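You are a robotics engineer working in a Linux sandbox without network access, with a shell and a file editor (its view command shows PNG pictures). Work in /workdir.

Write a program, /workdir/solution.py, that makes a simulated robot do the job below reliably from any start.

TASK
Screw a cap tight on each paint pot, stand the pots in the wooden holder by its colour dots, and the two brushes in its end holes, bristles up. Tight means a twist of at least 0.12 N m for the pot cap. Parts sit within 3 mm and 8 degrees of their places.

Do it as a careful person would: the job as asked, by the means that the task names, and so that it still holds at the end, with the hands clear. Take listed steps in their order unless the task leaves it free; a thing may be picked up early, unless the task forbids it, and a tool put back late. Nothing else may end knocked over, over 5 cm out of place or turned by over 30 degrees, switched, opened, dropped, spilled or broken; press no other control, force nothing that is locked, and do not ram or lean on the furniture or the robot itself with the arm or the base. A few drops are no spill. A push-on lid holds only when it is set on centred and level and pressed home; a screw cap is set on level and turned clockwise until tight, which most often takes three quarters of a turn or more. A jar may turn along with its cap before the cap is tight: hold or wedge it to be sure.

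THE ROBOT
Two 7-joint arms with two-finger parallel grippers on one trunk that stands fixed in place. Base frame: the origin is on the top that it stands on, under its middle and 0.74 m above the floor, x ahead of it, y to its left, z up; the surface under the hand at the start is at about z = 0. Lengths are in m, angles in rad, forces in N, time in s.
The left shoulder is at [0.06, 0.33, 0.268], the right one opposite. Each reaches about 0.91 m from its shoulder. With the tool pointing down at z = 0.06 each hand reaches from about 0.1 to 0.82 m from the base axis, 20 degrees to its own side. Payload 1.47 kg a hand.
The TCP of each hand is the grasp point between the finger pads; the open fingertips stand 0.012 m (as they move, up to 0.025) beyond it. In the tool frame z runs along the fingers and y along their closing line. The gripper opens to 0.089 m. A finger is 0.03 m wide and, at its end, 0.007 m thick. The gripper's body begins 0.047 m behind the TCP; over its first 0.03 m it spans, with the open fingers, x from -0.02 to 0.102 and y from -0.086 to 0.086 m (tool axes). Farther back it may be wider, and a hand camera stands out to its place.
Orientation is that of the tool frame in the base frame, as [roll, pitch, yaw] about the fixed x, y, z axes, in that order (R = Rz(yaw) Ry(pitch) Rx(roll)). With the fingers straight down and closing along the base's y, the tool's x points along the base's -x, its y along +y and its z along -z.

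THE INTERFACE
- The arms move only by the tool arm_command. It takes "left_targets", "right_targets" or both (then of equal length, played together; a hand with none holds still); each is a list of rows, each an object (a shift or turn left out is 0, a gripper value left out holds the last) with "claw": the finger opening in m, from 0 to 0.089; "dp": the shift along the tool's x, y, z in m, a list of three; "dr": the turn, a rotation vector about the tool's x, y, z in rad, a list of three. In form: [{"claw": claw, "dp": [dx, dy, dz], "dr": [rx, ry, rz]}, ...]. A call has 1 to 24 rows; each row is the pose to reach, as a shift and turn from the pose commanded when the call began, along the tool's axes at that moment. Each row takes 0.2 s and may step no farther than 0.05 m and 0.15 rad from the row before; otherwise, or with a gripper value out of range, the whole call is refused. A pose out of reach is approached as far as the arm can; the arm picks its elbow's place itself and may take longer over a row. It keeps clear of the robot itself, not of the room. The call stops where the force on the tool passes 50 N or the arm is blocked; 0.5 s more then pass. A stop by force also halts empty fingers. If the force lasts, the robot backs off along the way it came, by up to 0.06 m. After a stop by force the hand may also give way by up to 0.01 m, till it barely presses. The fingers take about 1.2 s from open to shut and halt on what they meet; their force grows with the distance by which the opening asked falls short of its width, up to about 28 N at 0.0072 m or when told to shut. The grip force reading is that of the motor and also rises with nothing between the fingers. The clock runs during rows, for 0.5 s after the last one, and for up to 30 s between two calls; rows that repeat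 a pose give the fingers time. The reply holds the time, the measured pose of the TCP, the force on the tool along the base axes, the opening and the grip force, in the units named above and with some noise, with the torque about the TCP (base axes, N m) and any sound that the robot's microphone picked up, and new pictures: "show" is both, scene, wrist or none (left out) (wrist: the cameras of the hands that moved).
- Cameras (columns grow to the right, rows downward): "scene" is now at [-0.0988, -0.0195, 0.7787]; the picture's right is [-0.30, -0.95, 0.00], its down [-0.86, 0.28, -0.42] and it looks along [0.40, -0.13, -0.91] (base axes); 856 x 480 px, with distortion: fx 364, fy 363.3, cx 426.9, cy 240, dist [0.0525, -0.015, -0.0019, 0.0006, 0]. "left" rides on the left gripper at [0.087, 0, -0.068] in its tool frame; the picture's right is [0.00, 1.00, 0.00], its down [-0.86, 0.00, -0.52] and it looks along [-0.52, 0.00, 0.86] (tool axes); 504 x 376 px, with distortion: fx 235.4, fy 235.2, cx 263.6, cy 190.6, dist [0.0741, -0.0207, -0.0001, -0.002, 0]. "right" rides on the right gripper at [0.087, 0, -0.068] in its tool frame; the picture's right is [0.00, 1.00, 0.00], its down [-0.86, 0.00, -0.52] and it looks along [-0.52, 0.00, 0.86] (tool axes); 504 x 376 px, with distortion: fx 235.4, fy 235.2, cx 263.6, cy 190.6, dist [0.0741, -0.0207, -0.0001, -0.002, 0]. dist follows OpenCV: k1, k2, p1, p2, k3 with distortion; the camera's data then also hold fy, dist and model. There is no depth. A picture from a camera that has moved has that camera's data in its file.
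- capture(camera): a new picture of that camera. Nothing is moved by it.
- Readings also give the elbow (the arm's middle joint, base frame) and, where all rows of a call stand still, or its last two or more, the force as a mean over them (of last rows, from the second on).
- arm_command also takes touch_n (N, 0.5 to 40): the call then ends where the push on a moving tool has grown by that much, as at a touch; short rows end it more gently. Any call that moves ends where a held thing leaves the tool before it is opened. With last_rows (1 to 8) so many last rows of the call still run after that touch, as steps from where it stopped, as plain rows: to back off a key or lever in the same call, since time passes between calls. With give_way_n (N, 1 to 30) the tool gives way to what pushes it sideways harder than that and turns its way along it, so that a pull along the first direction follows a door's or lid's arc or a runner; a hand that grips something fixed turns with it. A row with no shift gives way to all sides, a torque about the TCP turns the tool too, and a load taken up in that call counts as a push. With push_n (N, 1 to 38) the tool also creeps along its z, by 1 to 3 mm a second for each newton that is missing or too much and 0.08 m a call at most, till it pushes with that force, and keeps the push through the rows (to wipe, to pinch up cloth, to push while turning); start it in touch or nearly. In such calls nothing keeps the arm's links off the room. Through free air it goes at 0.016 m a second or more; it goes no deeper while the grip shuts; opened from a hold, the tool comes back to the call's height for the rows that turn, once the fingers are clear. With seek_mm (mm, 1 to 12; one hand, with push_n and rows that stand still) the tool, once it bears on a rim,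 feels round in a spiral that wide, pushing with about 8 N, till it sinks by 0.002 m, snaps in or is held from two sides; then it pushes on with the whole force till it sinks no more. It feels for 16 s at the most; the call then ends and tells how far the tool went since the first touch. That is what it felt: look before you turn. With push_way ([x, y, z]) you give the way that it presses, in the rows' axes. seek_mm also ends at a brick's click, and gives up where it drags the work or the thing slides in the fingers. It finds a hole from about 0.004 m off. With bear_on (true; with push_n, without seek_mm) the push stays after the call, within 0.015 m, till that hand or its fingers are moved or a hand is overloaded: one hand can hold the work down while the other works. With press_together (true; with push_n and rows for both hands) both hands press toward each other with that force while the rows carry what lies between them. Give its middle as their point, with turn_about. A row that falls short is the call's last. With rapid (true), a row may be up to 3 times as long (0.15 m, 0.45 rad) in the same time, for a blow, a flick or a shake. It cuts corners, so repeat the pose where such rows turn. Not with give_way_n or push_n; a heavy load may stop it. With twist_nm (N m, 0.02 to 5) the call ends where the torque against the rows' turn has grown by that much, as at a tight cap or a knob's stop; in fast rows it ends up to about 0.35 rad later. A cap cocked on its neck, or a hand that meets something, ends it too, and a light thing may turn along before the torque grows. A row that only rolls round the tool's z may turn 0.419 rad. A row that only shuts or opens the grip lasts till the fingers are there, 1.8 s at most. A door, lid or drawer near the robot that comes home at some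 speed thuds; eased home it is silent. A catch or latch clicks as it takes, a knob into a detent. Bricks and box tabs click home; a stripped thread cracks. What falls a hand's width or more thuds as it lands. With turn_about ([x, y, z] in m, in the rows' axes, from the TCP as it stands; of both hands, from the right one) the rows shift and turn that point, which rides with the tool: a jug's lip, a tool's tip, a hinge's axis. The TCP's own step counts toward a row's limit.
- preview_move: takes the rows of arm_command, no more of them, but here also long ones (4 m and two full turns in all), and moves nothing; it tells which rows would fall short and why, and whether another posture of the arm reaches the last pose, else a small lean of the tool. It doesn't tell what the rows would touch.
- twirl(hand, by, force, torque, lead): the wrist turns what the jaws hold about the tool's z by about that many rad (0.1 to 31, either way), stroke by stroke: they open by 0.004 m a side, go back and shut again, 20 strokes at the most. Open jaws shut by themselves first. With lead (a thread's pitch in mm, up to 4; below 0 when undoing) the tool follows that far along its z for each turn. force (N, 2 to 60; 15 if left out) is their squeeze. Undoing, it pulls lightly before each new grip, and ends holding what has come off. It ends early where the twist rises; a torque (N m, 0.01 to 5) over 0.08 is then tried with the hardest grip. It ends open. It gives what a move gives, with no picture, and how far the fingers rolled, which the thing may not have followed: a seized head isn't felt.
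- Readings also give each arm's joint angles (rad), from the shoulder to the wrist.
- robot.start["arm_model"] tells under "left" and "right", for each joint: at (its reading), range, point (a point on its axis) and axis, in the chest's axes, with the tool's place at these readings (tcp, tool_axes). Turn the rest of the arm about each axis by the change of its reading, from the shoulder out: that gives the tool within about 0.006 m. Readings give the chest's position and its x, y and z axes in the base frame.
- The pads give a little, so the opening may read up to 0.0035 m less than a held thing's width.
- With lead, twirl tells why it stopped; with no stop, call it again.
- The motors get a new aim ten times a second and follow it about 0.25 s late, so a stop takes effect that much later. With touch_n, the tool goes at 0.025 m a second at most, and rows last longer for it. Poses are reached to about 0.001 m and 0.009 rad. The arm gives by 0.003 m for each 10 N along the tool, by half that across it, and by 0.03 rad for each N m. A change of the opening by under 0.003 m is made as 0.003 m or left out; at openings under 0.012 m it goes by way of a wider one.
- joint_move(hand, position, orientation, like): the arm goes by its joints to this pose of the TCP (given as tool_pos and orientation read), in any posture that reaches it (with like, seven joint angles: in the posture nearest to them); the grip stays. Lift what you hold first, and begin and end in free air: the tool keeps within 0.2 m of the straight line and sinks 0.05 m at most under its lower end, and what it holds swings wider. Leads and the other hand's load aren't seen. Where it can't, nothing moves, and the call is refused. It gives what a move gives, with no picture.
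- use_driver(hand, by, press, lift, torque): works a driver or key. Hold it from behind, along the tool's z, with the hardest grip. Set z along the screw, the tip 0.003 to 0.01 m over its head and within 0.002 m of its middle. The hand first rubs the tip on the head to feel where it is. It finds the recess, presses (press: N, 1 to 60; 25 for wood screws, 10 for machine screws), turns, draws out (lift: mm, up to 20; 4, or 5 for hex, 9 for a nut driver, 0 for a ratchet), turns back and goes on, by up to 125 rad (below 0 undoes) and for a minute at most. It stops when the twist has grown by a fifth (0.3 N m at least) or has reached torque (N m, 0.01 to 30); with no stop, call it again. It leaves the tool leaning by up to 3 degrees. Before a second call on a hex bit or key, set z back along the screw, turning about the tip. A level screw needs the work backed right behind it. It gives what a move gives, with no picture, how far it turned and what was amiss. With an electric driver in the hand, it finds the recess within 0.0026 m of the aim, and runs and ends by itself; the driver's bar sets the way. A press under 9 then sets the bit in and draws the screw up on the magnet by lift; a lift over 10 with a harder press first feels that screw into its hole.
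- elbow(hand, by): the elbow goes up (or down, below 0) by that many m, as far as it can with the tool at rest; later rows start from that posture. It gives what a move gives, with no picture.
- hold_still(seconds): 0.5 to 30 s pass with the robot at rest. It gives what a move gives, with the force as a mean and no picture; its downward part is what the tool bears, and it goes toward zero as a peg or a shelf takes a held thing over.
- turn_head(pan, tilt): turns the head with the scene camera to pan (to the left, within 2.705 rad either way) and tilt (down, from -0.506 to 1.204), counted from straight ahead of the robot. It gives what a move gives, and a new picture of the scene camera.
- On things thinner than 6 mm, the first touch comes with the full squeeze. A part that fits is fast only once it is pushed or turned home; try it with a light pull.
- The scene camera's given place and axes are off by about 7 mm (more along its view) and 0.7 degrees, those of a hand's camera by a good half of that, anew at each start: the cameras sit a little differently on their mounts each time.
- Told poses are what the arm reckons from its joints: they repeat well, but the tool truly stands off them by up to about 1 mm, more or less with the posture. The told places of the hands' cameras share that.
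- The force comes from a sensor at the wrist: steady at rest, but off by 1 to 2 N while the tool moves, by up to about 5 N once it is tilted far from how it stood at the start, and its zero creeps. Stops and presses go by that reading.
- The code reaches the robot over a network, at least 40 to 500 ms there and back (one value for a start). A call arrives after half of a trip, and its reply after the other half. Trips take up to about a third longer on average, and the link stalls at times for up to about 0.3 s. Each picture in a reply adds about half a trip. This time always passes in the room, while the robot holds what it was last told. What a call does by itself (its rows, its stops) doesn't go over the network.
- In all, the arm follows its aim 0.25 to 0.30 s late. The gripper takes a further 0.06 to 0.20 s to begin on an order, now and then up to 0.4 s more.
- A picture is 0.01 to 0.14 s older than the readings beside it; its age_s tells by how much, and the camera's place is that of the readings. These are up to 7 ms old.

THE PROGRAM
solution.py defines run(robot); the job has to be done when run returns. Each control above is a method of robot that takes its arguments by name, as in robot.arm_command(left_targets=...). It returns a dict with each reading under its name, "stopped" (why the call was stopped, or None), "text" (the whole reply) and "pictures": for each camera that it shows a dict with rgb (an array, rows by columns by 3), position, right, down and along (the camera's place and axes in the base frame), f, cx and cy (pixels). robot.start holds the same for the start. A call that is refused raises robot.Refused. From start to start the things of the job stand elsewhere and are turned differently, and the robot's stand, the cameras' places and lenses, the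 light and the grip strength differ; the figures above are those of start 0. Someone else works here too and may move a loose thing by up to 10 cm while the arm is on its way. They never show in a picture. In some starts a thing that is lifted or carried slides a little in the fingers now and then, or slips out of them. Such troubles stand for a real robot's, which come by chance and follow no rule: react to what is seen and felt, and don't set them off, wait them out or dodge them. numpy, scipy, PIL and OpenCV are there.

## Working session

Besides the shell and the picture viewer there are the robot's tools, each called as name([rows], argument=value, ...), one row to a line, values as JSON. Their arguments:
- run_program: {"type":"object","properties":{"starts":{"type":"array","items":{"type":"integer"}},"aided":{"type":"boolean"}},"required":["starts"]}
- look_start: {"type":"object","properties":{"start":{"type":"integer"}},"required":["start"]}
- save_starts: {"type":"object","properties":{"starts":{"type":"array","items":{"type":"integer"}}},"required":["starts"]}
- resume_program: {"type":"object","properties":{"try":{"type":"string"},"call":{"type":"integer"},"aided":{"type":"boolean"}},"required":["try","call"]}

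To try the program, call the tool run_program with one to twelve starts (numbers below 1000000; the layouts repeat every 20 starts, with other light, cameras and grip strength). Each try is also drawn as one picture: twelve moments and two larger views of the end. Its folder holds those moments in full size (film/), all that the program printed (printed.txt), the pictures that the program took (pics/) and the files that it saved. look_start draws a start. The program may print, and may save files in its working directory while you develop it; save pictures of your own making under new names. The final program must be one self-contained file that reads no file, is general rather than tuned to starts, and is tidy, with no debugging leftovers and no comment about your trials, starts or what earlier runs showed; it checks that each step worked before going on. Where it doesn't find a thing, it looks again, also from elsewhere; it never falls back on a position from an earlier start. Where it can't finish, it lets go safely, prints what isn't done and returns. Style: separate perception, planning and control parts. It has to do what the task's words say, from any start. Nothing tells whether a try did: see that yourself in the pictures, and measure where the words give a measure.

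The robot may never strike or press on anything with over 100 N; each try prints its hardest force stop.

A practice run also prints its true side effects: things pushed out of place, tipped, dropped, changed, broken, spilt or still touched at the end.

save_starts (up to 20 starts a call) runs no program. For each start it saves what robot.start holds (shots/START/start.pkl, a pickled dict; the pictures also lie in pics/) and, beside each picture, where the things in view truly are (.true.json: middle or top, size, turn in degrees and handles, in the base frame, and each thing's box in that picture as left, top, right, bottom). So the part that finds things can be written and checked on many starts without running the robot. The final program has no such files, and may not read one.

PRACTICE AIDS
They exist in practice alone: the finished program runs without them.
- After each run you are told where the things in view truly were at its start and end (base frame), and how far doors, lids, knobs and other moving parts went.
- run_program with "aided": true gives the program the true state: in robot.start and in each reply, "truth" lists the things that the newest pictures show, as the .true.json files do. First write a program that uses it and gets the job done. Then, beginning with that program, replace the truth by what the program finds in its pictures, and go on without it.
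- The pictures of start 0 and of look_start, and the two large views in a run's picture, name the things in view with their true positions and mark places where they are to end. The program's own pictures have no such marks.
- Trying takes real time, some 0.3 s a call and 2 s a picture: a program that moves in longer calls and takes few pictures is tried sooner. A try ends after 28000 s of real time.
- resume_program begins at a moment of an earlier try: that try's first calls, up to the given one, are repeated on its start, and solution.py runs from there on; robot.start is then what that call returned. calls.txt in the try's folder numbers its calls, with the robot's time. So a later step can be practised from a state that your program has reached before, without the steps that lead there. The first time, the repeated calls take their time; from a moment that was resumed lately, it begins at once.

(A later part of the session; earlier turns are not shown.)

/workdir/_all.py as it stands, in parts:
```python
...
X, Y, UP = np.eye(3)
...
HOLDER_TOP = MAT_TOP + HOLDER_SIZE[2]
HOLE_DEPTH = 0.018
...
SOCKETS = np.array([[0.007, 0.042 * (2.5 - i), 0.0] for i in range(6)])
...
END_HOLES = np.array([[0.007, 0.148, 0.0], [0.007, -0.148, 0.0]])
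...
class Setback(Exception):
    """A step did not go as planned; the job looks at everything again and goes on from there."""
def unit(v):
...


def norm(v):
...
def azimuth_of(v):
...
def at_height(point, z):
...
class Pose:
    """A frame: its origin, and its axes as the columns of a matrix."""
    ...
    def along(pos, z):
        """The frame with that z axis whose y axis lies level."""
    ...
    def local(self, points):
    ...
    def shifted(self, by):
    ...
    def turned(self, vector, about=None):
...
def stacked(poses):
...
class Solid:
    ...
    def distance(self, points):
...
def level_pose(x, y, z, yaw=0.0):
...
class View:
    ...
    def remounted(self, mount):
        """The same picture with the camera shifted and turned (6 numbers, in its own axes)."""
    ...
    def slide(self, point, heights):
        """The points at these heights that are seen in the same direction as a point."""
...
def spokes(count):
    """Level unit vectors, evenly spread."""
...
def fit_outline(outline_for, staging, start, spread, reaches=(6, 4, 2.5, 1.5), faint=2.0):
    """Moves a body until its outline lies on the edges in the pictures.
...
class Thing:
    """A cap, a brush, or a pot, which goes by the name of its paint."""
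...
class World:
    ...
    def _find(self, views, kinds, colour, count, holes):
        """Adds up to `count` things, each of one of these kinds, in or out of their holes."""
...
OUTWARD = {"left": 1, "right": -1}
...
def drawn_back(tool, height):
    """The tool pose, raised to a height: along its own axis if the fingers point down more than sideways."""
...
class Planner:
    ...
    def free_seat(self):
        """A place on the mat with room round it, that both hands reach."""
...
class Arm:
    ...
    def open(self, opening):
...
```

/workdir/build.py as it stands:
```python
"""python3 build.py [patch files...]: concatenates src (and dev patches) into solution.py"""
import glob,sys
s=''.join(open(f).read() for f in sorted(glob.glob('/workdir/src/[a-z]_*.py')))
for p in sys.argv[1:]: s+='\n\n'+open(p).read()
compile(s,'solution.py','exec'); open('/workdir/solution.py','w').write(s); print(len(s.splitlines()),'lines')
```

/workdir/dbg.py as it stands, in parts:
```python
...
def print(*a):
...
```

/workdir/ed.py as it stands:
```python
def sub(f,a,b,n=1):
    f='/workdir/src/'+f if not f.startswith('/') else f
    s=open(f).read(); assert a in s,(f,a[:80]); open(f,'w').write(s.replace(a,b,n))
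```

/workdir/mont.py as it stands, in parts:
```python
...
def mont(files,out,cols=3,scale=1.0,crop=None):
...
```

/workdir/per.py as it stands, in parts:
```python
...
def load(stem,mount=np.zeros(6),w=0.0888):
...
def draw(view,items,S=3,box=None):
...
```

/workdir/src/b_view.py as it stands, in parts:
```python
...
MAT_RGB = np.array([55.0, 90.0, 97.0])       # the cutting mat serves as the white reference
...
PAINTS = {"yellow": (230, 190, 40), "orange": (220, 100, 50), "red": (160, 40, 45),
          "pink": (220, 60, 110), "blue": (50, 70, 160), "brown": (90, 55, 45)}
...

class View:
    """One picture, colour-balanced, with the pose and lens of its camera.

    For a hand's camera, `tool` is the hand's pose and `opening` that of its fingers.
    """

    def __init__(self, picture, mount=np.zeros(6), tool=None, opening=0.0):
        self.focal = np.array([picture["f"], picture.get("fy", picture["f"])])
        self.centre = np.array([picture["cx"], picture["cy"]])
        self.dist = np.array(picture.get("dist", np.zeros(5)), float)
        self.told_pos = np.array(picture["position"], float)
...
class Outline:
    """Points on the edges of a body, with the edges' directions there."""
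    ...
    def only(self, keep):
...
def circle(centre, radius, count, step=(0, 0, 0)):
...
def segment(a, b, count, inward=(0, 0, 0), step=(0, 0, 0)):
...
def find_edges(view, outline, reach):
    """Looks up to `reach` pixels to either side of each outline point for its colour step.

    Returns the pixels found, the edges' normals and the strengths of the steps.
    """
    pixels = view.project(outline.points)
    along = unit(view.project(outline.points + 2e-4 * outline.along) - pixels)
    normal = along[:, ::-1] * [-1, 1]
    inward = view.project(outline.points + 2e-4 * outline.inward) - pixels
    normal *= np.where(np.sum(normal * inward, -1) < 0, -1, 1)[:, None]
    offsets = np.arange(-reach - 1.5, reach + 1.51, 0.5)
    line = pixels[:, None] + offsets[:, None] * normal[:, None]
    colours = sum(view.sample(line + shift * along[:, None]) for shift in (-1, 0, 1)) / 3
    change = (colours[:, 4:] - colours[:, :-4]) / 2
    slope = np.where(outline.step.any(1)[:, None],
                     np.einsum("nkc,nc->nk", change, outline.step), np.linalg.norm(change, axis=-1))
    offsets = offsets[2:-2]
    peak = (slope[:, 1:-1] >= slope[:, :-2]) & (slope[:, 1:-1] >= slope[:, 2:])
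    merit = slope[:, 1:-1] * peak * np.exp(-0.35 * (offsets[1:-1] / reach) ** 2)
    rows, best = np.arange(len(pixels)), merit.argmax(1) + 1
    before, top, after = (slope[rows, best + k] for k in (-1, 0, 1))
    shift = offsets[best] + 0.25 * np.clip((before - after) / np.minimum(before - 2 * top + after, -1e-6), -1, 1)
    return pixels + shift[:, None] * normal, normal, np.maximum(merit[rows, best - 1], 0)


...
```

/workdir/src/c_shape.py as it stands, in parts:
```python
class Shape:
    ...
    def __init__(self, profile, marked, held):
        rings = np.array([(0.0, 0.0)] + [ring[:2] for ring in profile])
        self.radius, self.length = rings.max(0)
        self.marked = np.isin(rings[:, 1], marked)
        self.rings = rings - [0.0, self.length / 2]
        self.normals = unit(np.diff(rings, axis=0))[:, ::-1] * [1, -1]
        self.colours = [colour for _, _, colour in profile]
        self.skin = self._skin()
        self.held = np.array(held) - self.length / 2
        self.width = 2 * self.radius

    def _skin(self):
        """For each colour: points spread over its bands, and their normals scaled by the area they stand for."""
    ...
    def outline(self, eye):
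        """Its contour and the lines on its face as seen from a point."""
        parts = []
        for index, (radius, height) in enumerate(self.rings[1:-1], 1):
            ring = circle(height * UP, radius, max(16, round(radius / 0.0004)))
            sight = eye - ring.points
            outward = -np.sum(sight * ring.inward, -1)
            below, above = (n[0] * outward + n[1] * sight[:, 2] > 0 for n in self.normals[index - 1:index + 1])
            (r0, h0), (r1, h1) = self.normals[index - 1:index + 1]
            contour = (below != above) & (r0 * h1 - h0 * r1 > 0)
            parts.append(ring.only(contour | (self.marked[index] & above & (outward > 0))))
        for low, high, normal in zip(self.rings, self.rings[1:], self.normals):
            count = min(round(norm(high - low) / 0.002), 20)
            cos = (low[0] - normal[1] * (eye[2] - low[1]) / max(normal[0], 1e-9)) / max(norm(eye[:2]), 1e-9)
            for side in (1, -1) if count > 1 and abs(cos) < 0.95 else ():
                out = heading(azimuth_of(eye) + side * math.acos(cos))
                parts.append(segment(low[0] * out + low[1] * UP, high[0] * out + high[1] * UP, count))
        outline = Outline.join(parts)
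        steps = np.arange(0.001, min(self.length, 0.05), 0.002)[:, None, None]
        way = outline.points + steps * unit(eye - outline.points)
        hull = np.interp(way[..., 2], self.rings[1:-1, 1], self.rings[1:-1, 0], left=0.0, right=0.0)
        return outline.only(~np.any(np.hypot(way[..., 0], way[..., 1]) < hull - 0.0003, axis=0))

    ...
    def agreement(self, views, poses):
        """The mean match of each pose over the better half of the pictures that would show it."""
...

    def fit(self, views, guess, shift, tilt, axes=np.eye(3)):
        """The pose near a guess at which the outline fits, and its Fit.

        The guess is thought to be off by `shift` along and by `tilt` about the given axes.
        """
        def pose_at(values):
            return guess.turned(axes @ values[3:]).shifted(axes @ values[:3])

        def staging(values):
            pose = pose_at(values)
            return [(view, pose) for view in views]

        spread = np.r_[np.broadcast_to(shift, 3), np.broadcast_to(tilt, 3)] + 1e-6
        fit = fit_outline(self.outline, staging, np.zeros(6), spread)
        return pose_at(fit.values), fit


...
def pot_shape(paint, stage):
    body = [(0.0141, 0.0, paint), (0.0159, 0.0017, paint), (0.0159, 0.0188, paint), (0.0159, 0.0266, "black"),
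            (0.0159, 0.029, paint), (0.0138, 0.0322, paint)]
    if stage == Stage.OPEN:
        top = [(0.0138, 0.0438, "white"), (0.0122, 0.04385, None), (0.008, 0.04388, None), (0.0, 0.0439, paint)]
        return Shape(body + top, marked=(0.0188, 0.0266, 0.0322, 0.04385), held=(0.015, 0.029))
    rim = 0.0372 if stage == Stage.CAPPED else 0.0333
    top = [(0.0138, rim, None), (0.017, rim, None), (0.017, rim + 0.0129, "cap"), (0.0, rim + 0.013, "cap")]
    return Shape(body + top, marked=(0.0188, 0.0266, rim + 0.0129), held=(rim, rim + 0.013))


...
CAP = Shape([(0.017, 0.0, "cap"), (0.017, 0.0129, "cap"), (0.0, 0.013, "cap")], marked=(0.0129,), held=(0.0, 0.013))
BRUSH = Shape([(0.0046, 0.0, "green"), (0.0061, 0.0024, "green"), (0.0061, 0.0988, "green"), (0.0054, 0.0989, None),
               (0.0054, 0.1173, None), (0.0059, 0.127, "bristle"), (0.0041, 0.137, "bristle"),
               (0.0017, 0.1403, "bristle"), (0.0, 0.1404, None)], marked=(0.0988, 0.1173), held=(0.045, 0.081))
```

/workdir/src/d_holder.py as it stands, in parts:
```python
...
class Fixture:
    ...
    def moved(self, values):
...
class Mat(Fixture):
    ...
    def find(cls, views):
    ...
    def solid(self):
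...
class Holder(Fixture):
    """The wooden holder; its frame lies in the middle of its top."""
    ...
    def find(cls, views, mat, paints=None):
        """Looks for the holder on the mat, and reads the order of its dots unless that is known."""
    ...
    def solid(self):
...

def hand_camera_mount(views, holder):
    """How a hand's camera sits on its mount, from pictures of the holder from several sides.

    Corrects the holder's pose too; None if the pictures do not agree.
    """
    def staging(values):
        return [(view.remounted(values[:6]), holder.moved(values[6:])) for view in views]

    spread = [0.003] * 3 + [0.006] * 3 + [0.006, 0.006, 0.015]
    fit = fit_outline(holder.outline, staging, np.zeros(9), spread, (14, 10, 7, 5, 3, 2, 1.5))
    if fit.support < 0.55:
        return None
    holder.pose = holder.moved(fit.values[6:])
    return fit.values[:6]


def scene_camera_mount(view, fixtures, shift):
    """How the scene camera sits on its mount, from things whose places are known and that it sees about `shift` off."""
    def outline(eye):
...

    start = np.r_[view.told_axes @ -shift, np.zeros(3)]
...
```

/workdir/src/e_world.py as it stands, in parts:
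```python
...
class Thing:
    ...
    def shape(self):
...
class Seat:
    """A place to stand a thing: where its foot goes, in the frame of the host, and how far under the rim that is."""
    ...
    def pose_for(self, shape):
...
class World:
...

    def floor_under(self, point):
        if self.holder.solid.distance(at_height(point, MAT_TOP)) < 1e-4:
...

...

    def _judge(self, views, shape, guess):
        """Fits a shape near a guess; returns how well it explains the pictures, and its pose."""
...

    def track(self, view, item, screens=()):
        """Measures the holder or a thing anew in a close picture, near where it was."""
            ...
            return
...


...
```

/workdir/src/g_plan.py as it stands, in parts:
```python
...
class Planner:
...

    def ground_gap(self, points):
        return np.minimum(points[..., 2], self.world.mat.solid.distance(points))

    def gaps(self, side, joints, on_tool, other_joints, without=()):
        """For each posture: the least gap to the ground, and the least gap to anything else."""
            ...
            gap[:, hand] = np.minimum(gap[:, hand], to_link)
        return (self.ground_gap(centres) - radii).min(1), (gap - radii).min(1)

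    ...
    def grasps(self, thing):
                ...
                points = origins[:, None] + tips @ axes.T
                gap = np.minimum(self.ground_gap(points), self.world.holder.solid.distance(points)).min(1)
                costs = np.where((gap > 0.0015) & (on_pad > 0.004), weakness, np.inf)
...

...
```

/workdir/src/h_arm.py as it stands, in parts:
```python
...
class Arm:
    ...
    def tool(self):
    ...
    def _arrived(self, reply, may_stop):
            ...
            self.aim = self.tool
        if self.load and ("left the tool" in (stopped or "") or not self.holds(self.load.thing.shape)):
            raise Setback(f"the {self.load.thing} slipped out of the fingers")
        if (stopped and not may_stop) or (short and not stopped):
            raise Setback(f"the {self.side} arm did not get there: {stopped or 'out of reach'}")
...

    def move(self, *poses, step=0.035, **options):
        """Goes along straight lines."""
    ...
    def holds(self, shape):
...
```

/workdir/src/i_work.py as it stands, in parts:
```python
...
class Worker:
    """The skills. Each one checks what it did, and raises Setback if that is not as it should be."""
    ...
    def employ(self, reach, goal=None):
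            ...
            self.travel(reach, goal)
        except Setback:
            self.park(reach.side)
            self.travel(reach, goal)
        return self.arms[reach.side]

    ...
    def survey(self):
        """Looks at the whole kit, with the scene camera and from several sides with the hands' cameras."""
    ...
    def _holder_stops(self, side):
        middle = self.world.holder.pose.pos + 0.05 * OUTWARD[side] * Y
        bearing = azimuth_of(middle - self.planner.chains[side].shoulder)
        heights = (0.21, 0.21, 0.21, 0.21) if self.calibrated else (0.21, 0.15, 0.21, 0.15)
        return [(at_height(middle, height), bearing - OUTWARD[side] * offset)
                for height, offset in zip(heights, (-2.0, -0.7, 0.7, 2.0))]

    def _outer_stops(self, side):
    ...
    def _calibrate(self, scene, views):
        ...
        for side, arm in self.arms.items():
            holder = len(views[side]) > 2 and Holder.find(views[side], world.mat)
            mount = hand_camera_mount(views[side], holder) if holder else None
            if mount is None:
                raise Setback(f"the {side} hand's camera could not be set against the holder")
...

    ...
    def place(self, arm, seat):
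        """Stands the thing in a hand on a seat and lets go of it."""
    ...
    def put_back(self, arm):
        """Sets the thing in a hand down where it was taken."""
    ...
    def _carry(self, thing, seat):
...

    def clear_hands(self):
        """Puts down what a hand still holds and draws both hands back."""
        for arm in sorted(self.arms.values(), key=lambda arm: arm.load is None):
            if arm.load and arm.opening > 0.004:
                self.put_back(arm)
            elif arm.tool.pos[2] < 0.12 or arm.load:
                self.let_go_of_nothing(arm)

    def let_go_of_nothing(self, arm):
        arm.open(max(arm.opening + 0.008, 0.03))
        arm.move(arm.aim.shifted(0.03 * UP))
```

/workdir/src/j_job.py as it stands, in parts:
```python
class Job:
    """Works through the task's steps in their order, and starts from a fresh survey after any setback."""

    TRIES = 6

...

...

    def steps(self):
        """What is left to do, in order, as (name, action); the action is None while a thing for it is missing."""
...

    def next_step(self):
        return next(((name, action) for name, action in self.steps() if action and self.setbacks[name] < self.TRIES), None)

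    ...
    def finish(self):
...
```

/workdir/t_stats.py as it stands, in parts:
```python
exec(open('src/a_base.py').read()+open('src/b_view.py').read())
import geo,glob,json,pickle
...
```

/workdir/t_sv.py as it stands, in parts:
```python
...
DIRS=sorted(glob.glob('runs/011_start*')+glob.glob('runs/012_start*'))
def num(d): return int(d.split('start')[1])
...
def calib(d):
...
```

View /workdir/view/a.png

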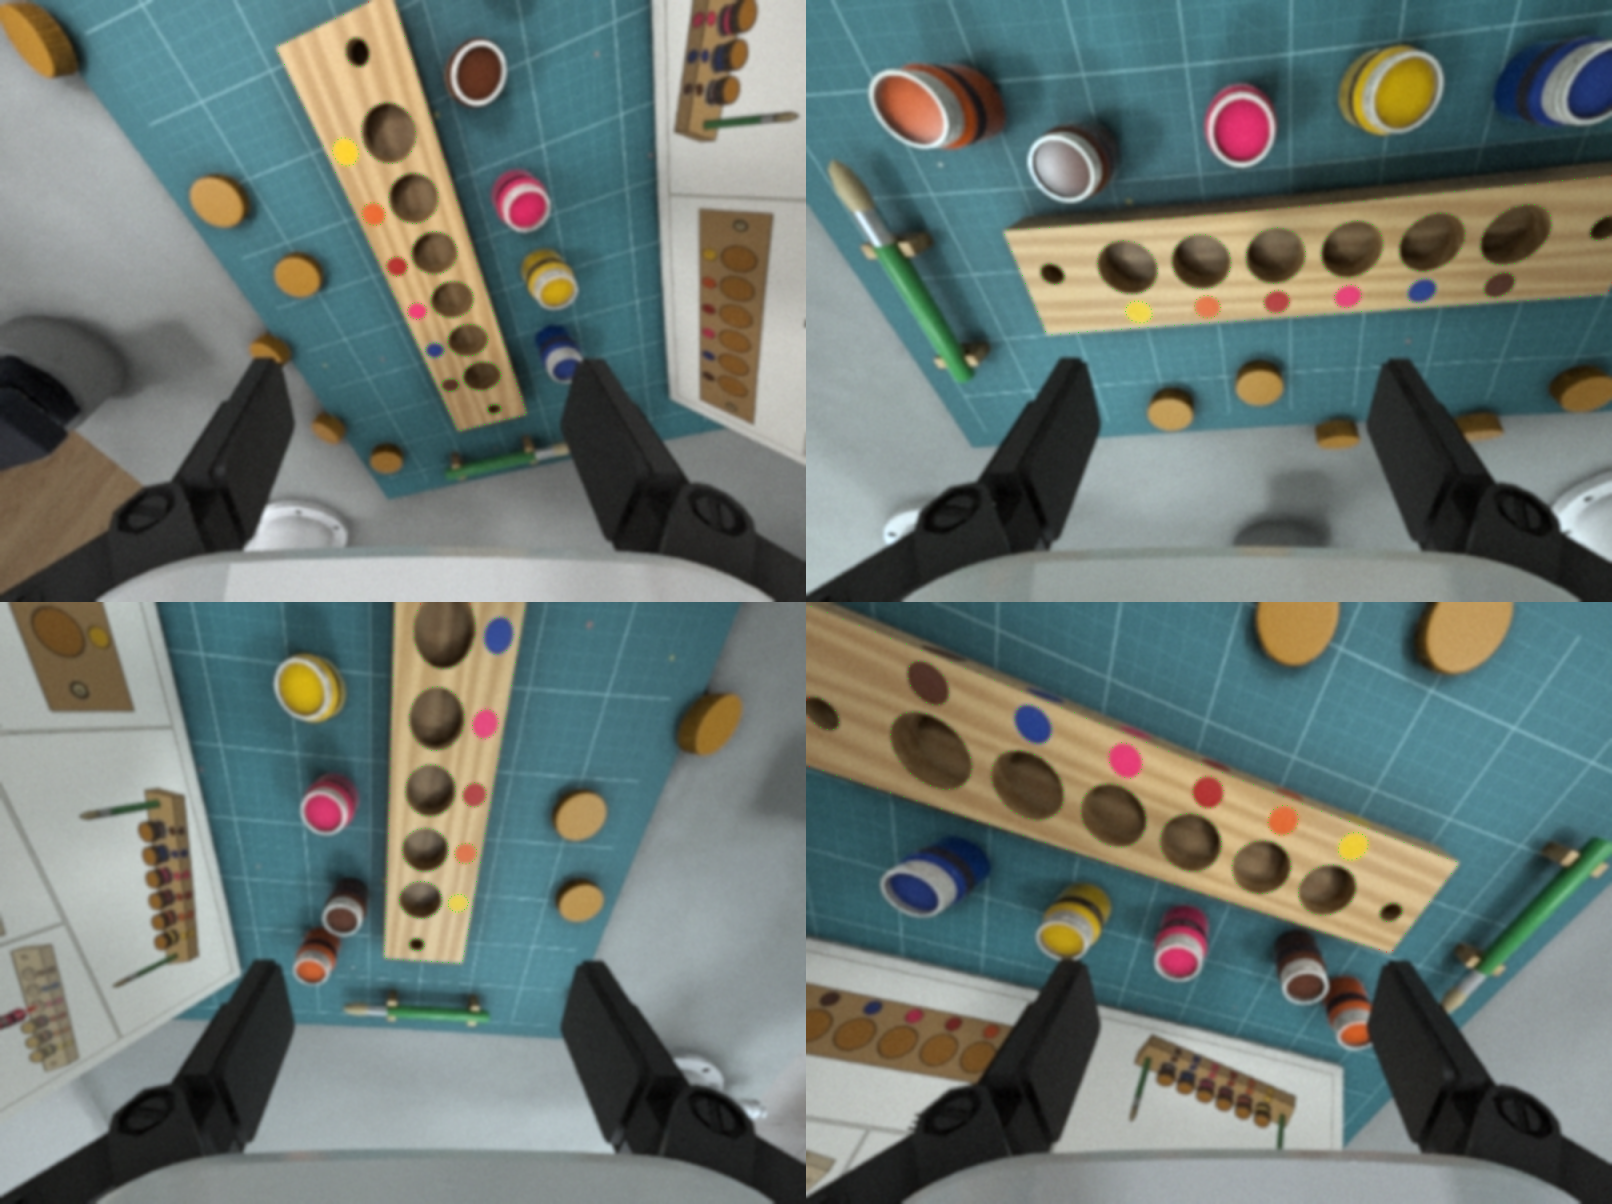

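```bash
cd /workdir && python3 - <<'E'
from ed import sub
s=open('src/d_holder.py').read()
a=s.index("def hand_camera_mount"); b=s.index("def scene_camera_mount")
s=s[:a]+'''def hand_camera_mount(views, mat, rough):
    """How a hand's camera sits on its mount, from pictures of the holder from several sides; None if they disagree."""
    def fit_from(holder):
        return fit_outline(holder.outline,
                           lambda values: [(view.remounted(values[:6]), holder.moved(values[6:])) for view in views],
                           np.zeros(9), [0.005] * 3 + [0.008] * 3 + [0.01, 0.01, 0.02], (14, 12, 10, 7, 5, 3, 2, 1.5))

    guesses = itertools.chain([rough], (Holder.find([view], mat, rough.paints) for view in views))
    return next((fit.values[:6] for fit in map(fit_from, filter(None, guesses)) if fit.support > 0.75), None)


'''+s[b:]
open('src/d_holder.py','w').write(s)
sub('i_work.py','''            holder = len(views[side]) > 2 and Holder.find(views[side], world.mat)
            mount = hand_camera_mount(views[side], holder) if holder else None
''','''            mount = hand_camera_mount(views[side], world.mat, rough) if len(views[side]) > 2 else None
''')
sub('i_work.py','''        middle = self.world.holder.pose.pos + 0.05 * OUTWARD[side] * Y
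        bearing = azimuth_of(middle - self.planner.chains[side].shoulder)
        heights = (0.21, 0.21, 0.21, 0.21) if self.calibrated else (0.21, 0.15, 0.21, 0.15)
        return [(at_height(middle, height), bearing - OUTWARD[side] * offset)
                for height, offset in zip(heights, (-2.0, -0.7, 0.7, 2.0))]
''','''        low = 0.21 if self.calibrated else 0.15
        stops = ((0.0, 0.13, 0.21, 0.9), (-0.04, 0.0, low, -0.3), (0.0, 0.12, 0.21, -1.6), (0.02, -0.01, low, -2.9))
        return [(at_height(self.world.holder.pose.pos + x * X + OUTWARD[side] * y * Y, z), OUTWARD[side] * azimuth)
                for x, y, z, azimuth in stops]
''')
s=open('src/e_world.py').read()
a=s.index("    def _judge("); b=s.index("    def track(")
s=s[:a]+'''    def _judge(self, views, shape, guess, others):
        """Fits a shape near a guess; returns how well it explains the pictures, and its pose."""
        showing = [view for view in views if shape.match(view, *stacked([guess]))[0][0] > 0.35]
        if not showing or shape.agreement(views, [guess])[0] < 0.45:
            return 0.0, guess
        if shape is BRUSH:
            guess = shape.lengthwise(views, shape.fit(showing, guess, 0.004, 0.1)[0])
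        trials = [shape.fit(showing, guess, 0.004, 0.2)]
        if shape is CAP and trials[0][1].support < 0.9:
            trials += [shape.fit(showing, guess.turned(0.45 * axis), 0.004, 0.2) for axis in spokes(5)]
        if shape is CAP or guess.tilt < 0.3:
            level = self.floor_under(trials[0][0].pos) + shape.length / 2
            trials.append(shape.fit(showing, level_pose(*showing[0].slide(guess.pos, level)), (0.003, 0.003, 0.0), 0.0))
        pose, fit = max(trials, key=lambda trial: trial[1].support + 0.06 * (trial[0].tilt < 1e-3)
                        + 0.25 * self._at_rest(shape, trial[0], others))
        if shape is CAP:
            pose = Pose.along(pose.pos, pose.z * np.sign(pose.z[2]))
        return math.sqrt(fit.support * shape.agreement(views, [pose])[0]), pose

    def _at_rest(self, shape, pose, others):
        """Whether a thing could stay so: it is borne on all sides of its middle and sunk into nothing."""
        if Seat(self.holder, at_height(self.holder.pose.local(pose.pos), -HOLE_DEPTH)).pose_for(shape).pos[2] == pose.pos[2]:
            return True
        hull = pose.place(shape.hull)
        gap = np.min([self.ground_gap(hull)] + [solid.distance(hull) for solid in others], 0)
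        borne = (hull[gap < 0.002] - pose.pos) @ spokes(12).T
        return bool(gap.min() > -0.003 and np.all(np.max(borne, 0, initial=-1.0) > -0.004))

'''+s[b:]
open('src/e_world.py','w').write(s)
sub('e_world.py','''        if Seat(self.holder, at_height(self.holder.pose.local(pose.pos), -HOLE_DEPTH)).pose_for(shape).pos[2] == pose.pos[2]:
            return True
''','''        if pose.tilt < 1e-3 and self.floor_under(pose.pos) == HOLDER_TOP - HOLE_DEPTH:
            return True
''')
sub('e_world.py','''    def floor_under(self''','''    def ground_gap(self, points):
        return np.minimum(points[..., 2], self.mat.solid.distance(points))

    def floor_under(self''')
sub('g_plan.py','''    def ground_gap(self, points):
        return np.minimum(points[..., 2], self.world.mat.solid.distance(points))

''','')
sub('g_plan.py',"(self.ground_gap(centres)","(world.ground_gap(centres)")
sub('g_plan.py',"np.minimum(self.ground_gap(points)","np.minimum(self.world.ground_gap(points)")
sub('e_world.py',"def _judge(self, views, shape, guess, others):","def _judge(self, views, shape, guess):")
sub('e_world.py',"self._at_rest(shape, trial[0], others))","self._at_rest(shape, trial[0], views[0].screens))")
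sub('c_shape.py','''        self.width = 2 * self.radius
''','''        self.width = 2 * self.radius
        self.hull = np.concatenate([radius * spokes(24) + height * UP for radius, height in self.rings[1:-1]])
''')
sub('c_shape.py','''    def fit(self, views''','''    def lengthwise(self, views, pose):
        """The pose, shifted along its axis and maybe turned end over end, that the colours agree with best."""
        poses = [Pose.along(pose.pos + shift * pose.z, way * pose.z)
                 for way in (1, -1) for shift in np.arange(-0.55 * self.length, 0.55 * self.length, 0.002)]
        match, seen = np.array([self.match(view, *stacked(poses)) for view in views]).transpose(1, 2, 0)
        return poses[np.argmax(np.sum((match - 0.5) * seen ** 2, 1))]

    def fit(self, views''')
E
export OMP_NUM_THREADS=1 OPENBLAS_NUM_THREADS=1; timeout 560 python3 t_sv.py 2>&1 | head -80 | cut -c1-180
```

```text
011_start0 n=14 holder [ 306.7 -124.9] -0.12 med 1.1 cpu 4.5 19.4
      brush None [307.9 111.7  22.3] err [-0.1  1.7 -2.7] dtilt 3
011_start12 n=14 holder [ 357.1 -124.5] -0.10 med 0.8 cpu 6.1 18.7
      blue pot 0 [ 461.5 -228.7   29.4] err [ 2.5 -1.7 -1.6] dtilt 3
      brush None [ 357.7 -359.9   29.9] err [-0.3  0.1  4.9] dtilt 2
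011_start7 n=14 holder [ 307.1 -125.1] 0.03 med 0.6 cpu 4.6 20.8
      brush None [307.7 112.3  22.8] err [-0.3  2.3 -2.2] dtilt 2
011_start8 n=14 holder [305.9  25. ] -0.27 med 1.5 cpu 4.6 18.4
      blue pot 0 [411.2 -79.2  29.5] err [ 2.2 -1.2 -1.5] dtilt 4
      cap None [142.8 126.5  12.6] err [ 0.8 -1.5 -1.4] dtilt 8
012_start21 n=14 holder [356.6 -74.5] 0.02 med 0.8 cpu 6.4 17.6
      blue pot 0 [ 426.7 -187.4   29.2] err [ 1.7 -1.4 -1.8] dtilt 2
      cap None [192.4 130.3  17.1] err [-0.6 -1.7  3.1] dtilt 27
012_start22 n=14 holder [357.  -25.6] 0.39 med 1.0 cpu 4.7 18.7
012_start23 n=14 holder [307.  -24.7] 0.43 med 0.6 cpu 4.6 17.4
      brush None [ 311.3 -264.    21.4] err [ 3.3 -4.  -3.6] dtilt 9
      brush None [305.8 216.   19.4] err [-2.2  6.  -5.6] dtilt 6
012_start24 n=14 holder [357.1 -24.8] 0.41 med 1.6 cpu 4.4 17.2
      red pot 0 [ 480.7 -241.9   31. ] err [ 2.7  0.1 -0. ] dtilt 0
      cap None [190.1 189.4  13.5] err [-2.9  0.4 -0.5] dtilt 28
012_start25 n=14 holder [356.9 -25.3] -0.00 med 0.7 cpu 4.8 17.8
      blue pot 0 [ 461.1 -129.1   29.5] err [ 2.1 -2.1 -1.5] dtilt 0
012_start26 n=14 holder [356.9 -25.1] -0.43 med 0.9 cpu 4.6 16.8
012_start29 n=14 holder [358.2 -74.4] 0.26 med 1.8 cpu 4.8 17.9
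012_start30 n=14 holder [356.7 -25.7] 0.20 med 1.4 cpu 5.3 18.1
012_start33 n=14 holder [357.2 -24.9] -0.19 med 0.9 cpu 4.5 15.9
012_start37 n=14 holder [307.4 -24.5] -0.08 med 1.2 cpu 4.6 17.7
      cap None [142.8 105.2  13.6] err [ 0.8  1.2 -0.4] dtilt 14
012_start38 n=14 holder [306.7 -75.3] 0.17 med 1.5 cpu 5.8 19.6
012_start39 n=14 holder [306.8 -75.2] -0.09 med 0.7 cpu 4.9 19.3
```

```bash
cd /workdir && cat > t_b.py <<'E'
from t_sv import *
rows=[]
for a in sys.argv[1:]:
    n,name,y=a.split(':'); d=[d for d in DIRS if num(d)==int(n)][-1]
    w,views,scene,W=calib(d); vs=views+[scene]
    if name=='brush': w._find(vs,[Thing('brush')],'green',2,END_HOLES)
    elif name=='cap': w._find(vs,[Thing('cap')],'cap',6,[])
    else: w._find(vs,[Thing(name,stage=s) for s in Stage],name,1,SOCKETS)
    t=min(w.things,key=lambda t:abs(t.pose.pos[1]*1e3-float(y))); print(t,t.pose.pos*1e3,t.pose.z)
    m=[t.shape.match(v,*stacked([t.pose])) for v in vs]; print([('%.2f/%.2f'%(a[0],b[0])) for a,b in m])
    best=sorted(range(len(vs)),key=lambda i:-m[i][1][0]/norm(vs[i].pos-t.pose.pos))[:5]
    rows+=[cv2.resize(draw(vs[i],[(t.shape.outline,t.pose)],S=3 if name=='brush' else 6,box=360),(360,360)) for i in best]
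mont(rows,'view/a.png',5,1)
E
python3 t_b.py 23:brush:210 23:brush:-260 25:blue:0 24:cap:189 | head -20
```

```text
brush [305.78 216.04  19.38] [ 0.99  0.07 -0.07]
['0.00/0.00', '0.90/0.98', '0.77/1.00', '0.88/1.00', '0.79/0.90', '0.00/0.00', '0.00/0.00', '0.00/0.00', '0.66/1.00']
brush [ 311.31 -264.     21.43] [ 0.99 -0.12 -0.11]
['0.91/0.62', '0.00/0.00', '0.00/0.00', '0.00/0.00', '0.00/0.00', '0.96/0.77', '0.89/1.00', '0.97/0.87', '0.70/1.00']
blue pot [ 461.07 -129.07   29.5 ] [-0.  0.  1.]
['0.86/0.87', '0.55/0.30', '0.00/0.00', '0.94/1.00', '0.59/1.00', '0.69/0.83', '0.75/1.00', '0.84/1.00', '0.62/1.00']
cap [190.06 189.38  13.51] [-0.52 -0.67  0.54]
['0.91/0.91', '0.00/0.00', '0.00/0.00', '0.00/0.00', '0.51/1.00', '0.49/1.00', '0.00/0.00', '0.00/0.00', '0.90/1.00']
```

View /workdir/view/a.png

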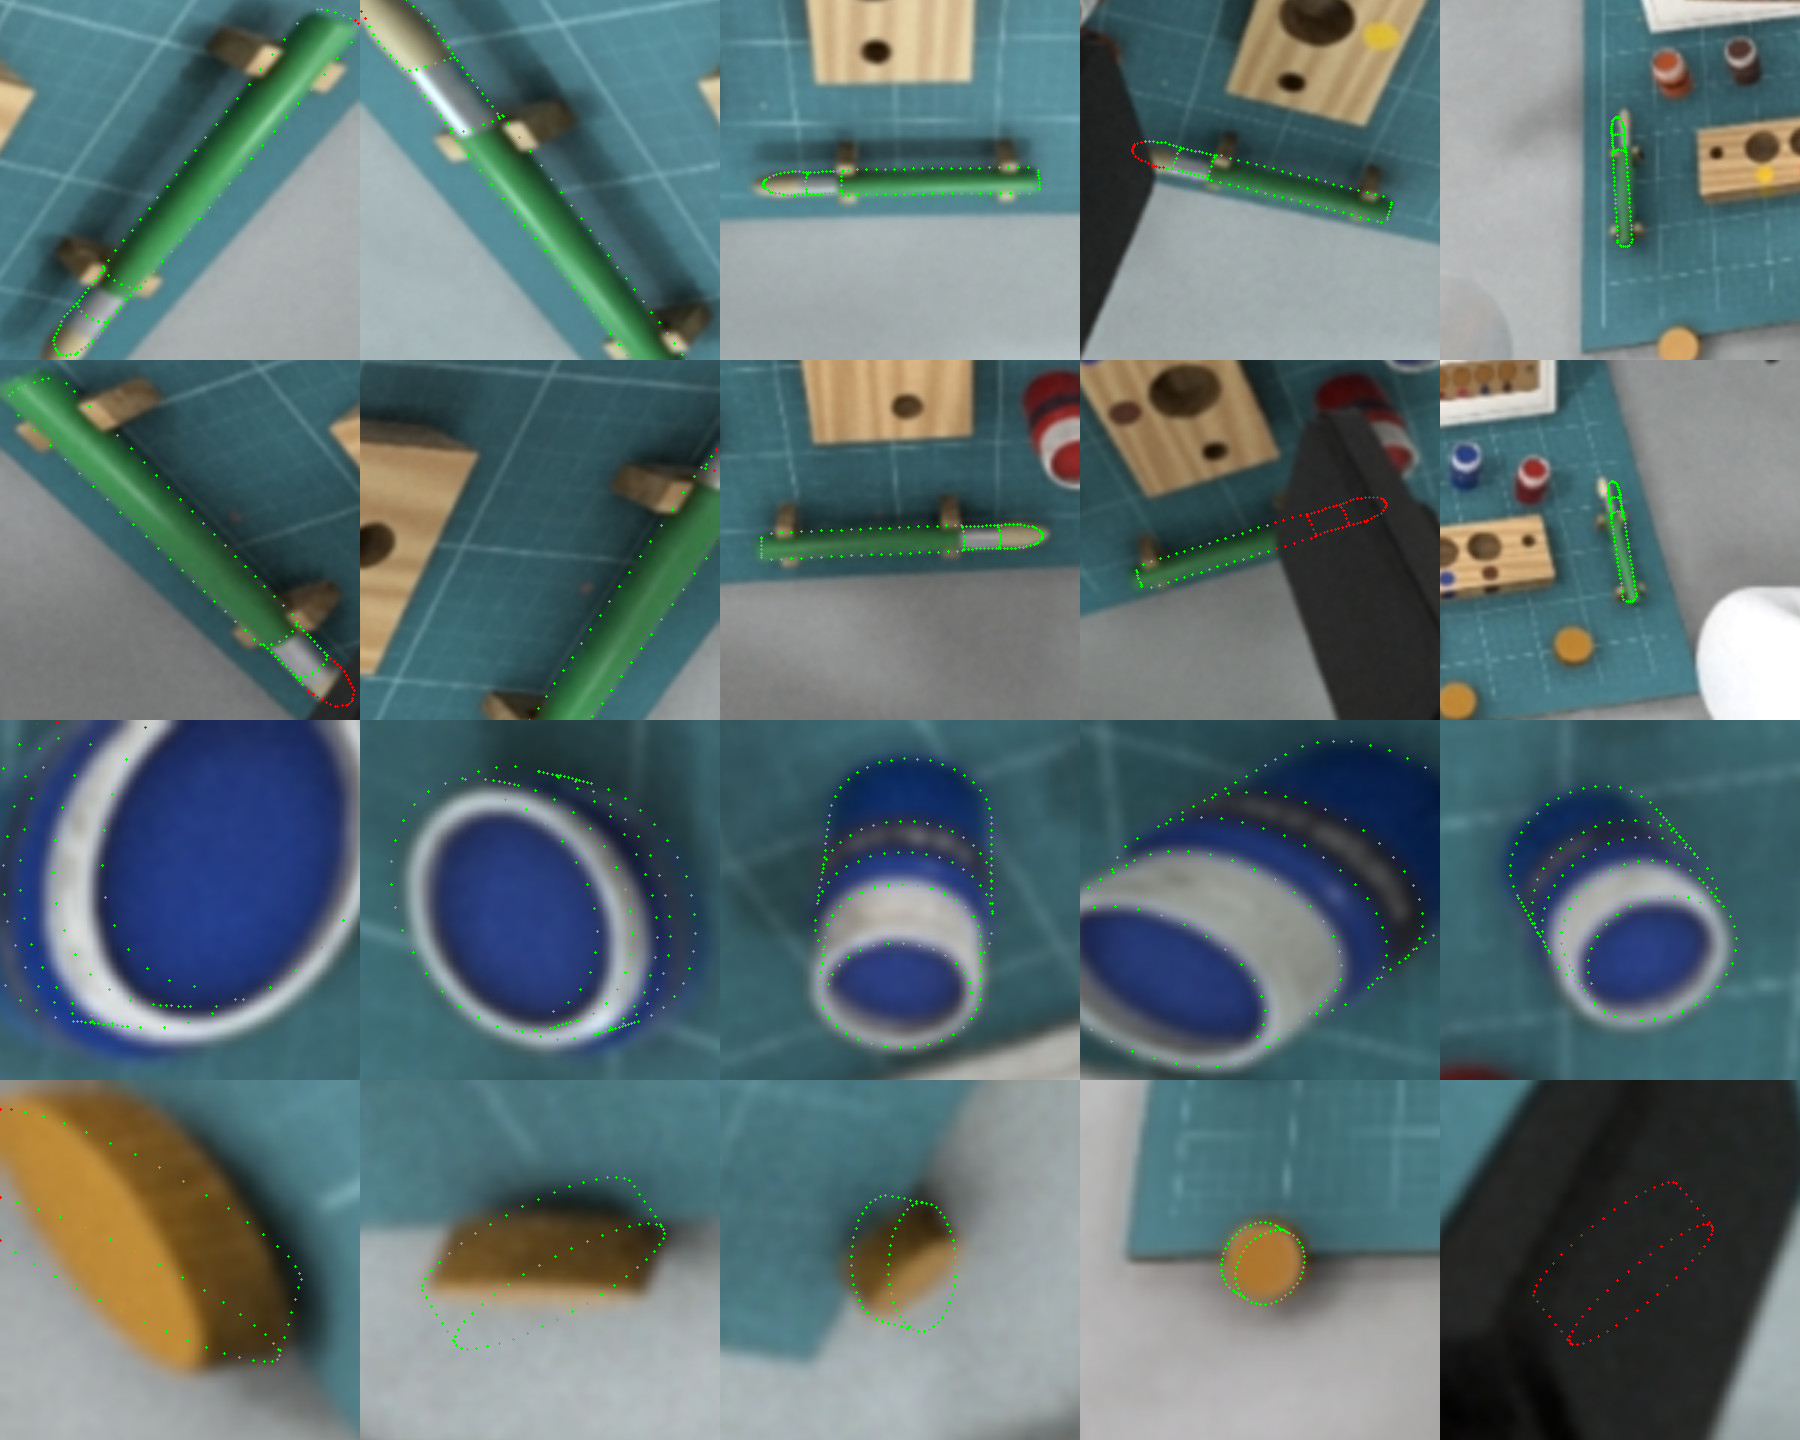

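```bash
cd /workdir && cp -r src src_bak1 && python3 - <<'E'
from ed import sub
sub('b_view.py','''    slope = np.where(outline.step.any(1)[:, None],
                     np.einsum("nkc,nc->nk", change, outline.step), np.linalg.norm(change, axis=-1))
    offsets = offsets[2:-2]
    peak = (slope[:, 1:-1] >= slope[:, :-2]) & (slope[:, 1:-1] >= slope[:, 2:])
    merit = slope[:, 1:-1] * peak * np.exp(-0.35 * (offsets[1:-1] / reach) ** 2)
''','''    slope = np.linalg.norm(change, axis=-1)
    alike = np.where(outline.step.any(1)[:, None], np.einsum("nkc,nc->nk", unit(change), outline.step), 1.0)
    offsets = offsets[2:-2]
    peak = (slope[:, 1:-1] >= slope[:, :-2]) & (slope[:, 1:-1] >= slope[:, 2:])
    merit = (slope * np.interp(alike, [-0.3, 0.1, 0.4], [0.05, 0.35, 1.0]))[:, 1:-1]
    merit *= peak * np.exp(-0.35 * (offsets[1:-1] / reach) ** 2)
''')
sub('b_view.py','''

class View:''','''
TINTS = {**PAINTS, "cap": (200, 135, 45), "green": (60, 150, 80), "bristle": (200, 185, 140),
         "white": (200, 200, 200), "black": (35, 35, 35), "mat": MAT_RGB}


def colour_step(before, after):
    """The direction in RGB of an edge between two colours, whatever their shading; zero if one is not known."""
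    if not (before and after):
        return np.zeros(3)
    if {before, after} & {"white", "black"}:
        return unit(np.subtract(TINTS[after], TINTS[before]))
    return unit(unit(TINTS[after]) - unit(TINTS[before]))


class View:''')
sub('c_shape.py','''            ring = circle(height * UP, radius, max(16, round(radius / 0.0004)))
            sight = eye - ring.points
            outward = -np.sum(sight * ring.inward, -1)
            below, above = (n[0] * outward + n[1] * sight[:, 2] > 0 for n in self.normals[index - 1:index + 1])
            (r0, h0), (r1, h1) = self.normals[index - 1:index + 1]
            contour = (below != above) & (r0 * h1 - h0 * r1 > 0)
            parts.append(ring.only(contour | (self.marked[index] & above & (outward > 0))))
        for low, high, normal in zip(self.rings, self.rings[1:], self.normals):
''','''            out = spokes(max(16, round(radius / 0.0004)))
            points = radius * out + height * UP
            outward, upward = np.sum((eye - points) * out, -1), eye[2] - height
            (r0, h0), (r1, h1) = self.normals[index - 1:index + 1]
            lower, upper = self.colours[index - 1:index + 1]
            below, above = r0 * outward + h0 * upward > 0, r1 * outward + h1 * upward > 0
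            convex = r0 * h1 - h0 * r1 > 0
            for keep, inward, step in (
                    (convex & below & ~above, h0 * out - r0 * UP, colour_step("mat", lower)),
                    (convex & above & ~below, r1 * UP - h1 * out, colour_step("mat", upper)),
                    (self.marked[index] & above & below, r1 * UP - h1 * out, colour_step(lower, upper))):
                if keep.any():
                    parts.append(Outline(points, out[:, [1, 0, 2]] * [-1, 1, 0], inward, 0 * out + step).only(keep))
        for low, high, normal, colour in zip(self.rings, self.rings[1:], self.normals, self.colours):
''')
sub('c_shape.py',"parts.append(segment(low[0] * out + low[1] * UP, high[0] * out + high[1] * UP, count))",
'''ends = low[0] * out + low[1] * UP, high[0] * out + high[1] * UP
                parts.append(segment(*ends, count, -out, colour_step("mat", colour)))''')
sub('c_shape.py','''top = [(0.0138, 0.0438, "white"), (0.0122, 0.04385, None), (0.008, 0.04388, None), (0.0, 0.0439, paint)]''',
'''top = [(0.0138, 0.0438, "white"), (0.0122, 0.04385, "white"), (0.0, 0.0439, paint)]''')
sub('c_shape.py','''    def lengthwise(self, views, pose):
        """The pose, shifted along its axis and maybe turned end over end, that the colours agree with best."""
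        poses = [Pose.along(pose.pos + shift * pose.z, way * pose.z)
                 for way in (1, -1) for shift in np.arange(-0.55 * self.length, 0.55 * self.length, 0.002)]
        match, seen = np.array([self.match(view, *stacked(poses)) for view in views]).transpose(1, 2, 0)
        return poses[np.argmax(np.sum((match - 0.5) * seen ** 2, 1))]
''','''    def best_of(self, views, poses):
        """The pose that the colours in all the pictures agree with best."""
        match, seen = np.array([self.match(view, *stacked(poses)) for view in views]).transpose(1, 2, 0)
        return poses[np.argmax(np.sum((match - 0.5) * seen ** 2, 1))]

    def lengthwise(self, views, pose):
        """The best pose along the same line, either way round."""
        shifts = np.arange(-0.55 * self.length, 0.55 * self.length, 0.002)
        return self.best_of(views, [Pose.along(pose.pos + shift * pose.z, way * pose.z)
                                    for way in (1, -1) for shift in shifts])

    def polished(self, views, pose, shift, tilt):
        """The best pose nearby, found in ever smaller steps."""
        steps = np.random.default_rng(0).normal(size=(5, 48, 2, 3)) * 0.65 ** np.arange(5)[:, None, None, None]
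        for trials in steps:
            pose = self.best_of(views, [pose] + [pose.shifted(shift * a).turned(tilt * b) for a, b in trials])
        return pose
''')
s=open('src/e_world.py').read()
a=s.index("        if shape is BRUSH:\n            guess = shape.lengthwise"); b=s.index("        pose, fit = max(trials")
s=s[:a]+'''        if shape is BRUSH:
            guess = shape.lengthwise(showing, shape.polished(showing, guess, 0.003, 0.06))
        rough = shape.polished(showing, guess, 0.002, 0.004 / shape.length) if len(views) > 1 else guess
        trials = [shape.fit(showing, rough, 0.003, 0.15, reaches=(4, 2.5, 1.5))]
        if shape is CAP or guess.tilt < 0.3:
            level = self.floor_under(rough.pos) + shape.length / 2
            trials.append(shape.fit(showing, level_pose(*showing[0].slide(rough.pos, level)), (0.003, 0.003, 0.0), 0.0))
        if shape is CAP and max(fit.support for _, fit in trials) < 0.85:
            trials += [shape.fit(showing, level_pose(*rough.pos).turned(0.45 * axis), 0.003, 0.2) for axis in spokes(5)]
'''+s[b:]
open('src/e_world.py','w').write(s)
sub('c_shape.py',"def fit(self, views, guess, shift, tilt, axes=np.eye(3)):","def fit(self, views, guess, shift, tilt, axes=np.eye(3), reaches=(6, 4, 2.5, 1.5)):")
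sub('c_shape.py',"np.zeros(6), spread)","np.zeros(6), spread, reaches)")
E
export OMP_NUM_THREADS=1 OPENBLAS_NUM_THREADS=1; timeout 570 python3 t_sv.py 2>&1 | head -80 | cut -c1-180
```

```text
011_start0 n=14 holder [ 306.7 -124.9] -0.12 med 0.8 cpu 4.7 22.2
011_start12 n=14 holder [ 357.1 -124.5] -0.10 med 0.6 cpu 5.9 20.5
      brush None [358.7 112.5  23.6] err [ 0.7  2.5 -1.4] dtilt 2
      brush None [ 356.5 -366.1   20. ] err [-1.5 -6.1 -5. ] dtilt 5
011_start7 n=14 holder [ 307.1 -125.1] 0.03 med 0.6 cpu 4.6 20.4
011_start8 n=14 holder [305.9  25. ] -0.28 med 1.3 cpu 4.8 22.3
012_start21 n=14 holder [356.6 -74.5] 0.03 med 0.7 cpu 6.4 21.3
012_start22 n=14 holder [357.  -25.6] 0.39 med 1.0 cpu 4.6 21.0
012_start23 n=14 holder [307.  -24.7] 0.43 med 1.0 cpu 4.6 20.0
012_start24 n=14 holder [357.1 -24.8] 0.41 med 1.4 cpu 4.6 19.6
      red pot 0 [ 480.6 -241.9   31. ] err [ 2.6  0.1 -0. ] dtilt 0
      cap None [190.3 190.1  12.1] err [-2.7  1.1 -1.9] dtilt 4
012_start25 n=14 holder [356.9 -25.3] -0.00 med 0.7 cpu 4.5 20.6
012_start26 n=14 holder [356.9 -25.1] -0.43 med 1.0 cpu 4.5 20.3
012_start29 n=14 holder [358.2 -74.4] 0.26 med 1.6 cpu 4.9 21.9
012_start30 n=14 holder [356.7 -25.7] 0.21 med 1.3 cpu 5.6 21.8
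012_start33 n=14 holder [357.2 -24.9] -0.19 med 0.9 cpu 5.1 20.8
012_start37 n=14 holder [307.4 -24.5] -0.08 med 1.1 cpu 5.1 22.7
      brush None [305.4 216.8  19.6] err [-2.6  6.8 -5.4] dtilt 7
012_start38 n=14 holder [306.6 -75.4] 0.21 med 1.5 cpu 5.9 24.8
      brush None [306.4 157.6  26.5] err [-1.6 -2.4  1.5] dtilt 2
012_start39 n=14 holder [306.8 -75.2] -0.09 med 0.7 cpu 5.1 24.0
```

```bash
cd /workdir && python3 - <<'E'
from ed import sub
s=open('src/j_job.py').read()
a=s.index("    TRIES = 6"); b=s.index("    def steps(")
s=s[:a]+'''    TRIES = 6                # for one step
    PATIENCE = 24            # setbacks in all

    def __init__(self, robot):
        self.worker = Worker(robot)
        self.world = self.worker.world
        self.tight = set()       # paints whose cap was felt to be tight
        self.tries = Counter()

    def run(self):
        for _ in range(self.PATIENCE):
            step = "look at the kit"
            try:
                self.worker.clear_hands()
                self.worker.survey()
                self.tight &= {pot.name for pot in self.world.things if pot.stage}
                if self.next_step() is None:
                    break
                while (todo := self.next_step()) is not None:
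                    step, action = todo
                    self.tries[step] += 1
                    print(step)
                    action()
            except Setback as setback:
                print(f"setback while trying to {step}: {setback}")
        self.finish()

'''+s[b:]
s=s.replace("self.setbacks[name]","self.tries[name]")
open('src/j_job.py','w').write(s)
s=open('src/i_work.py').read()
a=s.index("    def clear_hands(")
s=s[:a]+'''    def clear_hands(self):
        """Puts down what a hand still holds, and draws back a hand that is among the things."""
        for arm in sorted(self.arms.values(), key=lambda arm: arm.load is None):
            if arm.load and arm.opening > 0.004:
                try:
                    self.put_back(arm)
                    continue
                except Setback:
                    if arm.load and arm.opening > 0.004:
                        arm.move(Pose(at_height(arm.aim.pos, 0.0), arm.aim.axes), step=0.005, touch_n=3.0)
            if arm.tool.pos[2] < 0.12 or arm.load:
                arm.open(max(arm.opening + 0.008, 0.03))
                arm.move(drawn_back(arm.aim, arm.aim.pos[2] + 0.03))
'''
open('src/i_work.py','w').write(s)
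sub('h_arm.py','''        if self.load and ("left the tool" in (stopped or "") or not self.holds(self.load.thing.shape)):
            raise Setback(f"the {self.load.thing} slipped out of the fingers")
''','''        if self.load and not self.holds(self.load.thing.shape):
            raise Setback(f"the {self.load.thing} slipped out of the fingers")
        if "left the tool" in (stopped or ""):
            raise Setback(f"what the {self.side} hand held has slipped")
''')
sub('i_work.py','''        except Setback:
            self._carry(thing, self.planner.free_seat())''','''        except Setback:
            if thing.shape is BRUSH:
                raise
            self._carry(thing, self.planner.free_seat())''')
E
cat > p_stop.py <<'E'
Job.PATIENCE=4
E
python3 build.py dbg.py p_stop.py
```

```text
1891 lines
```

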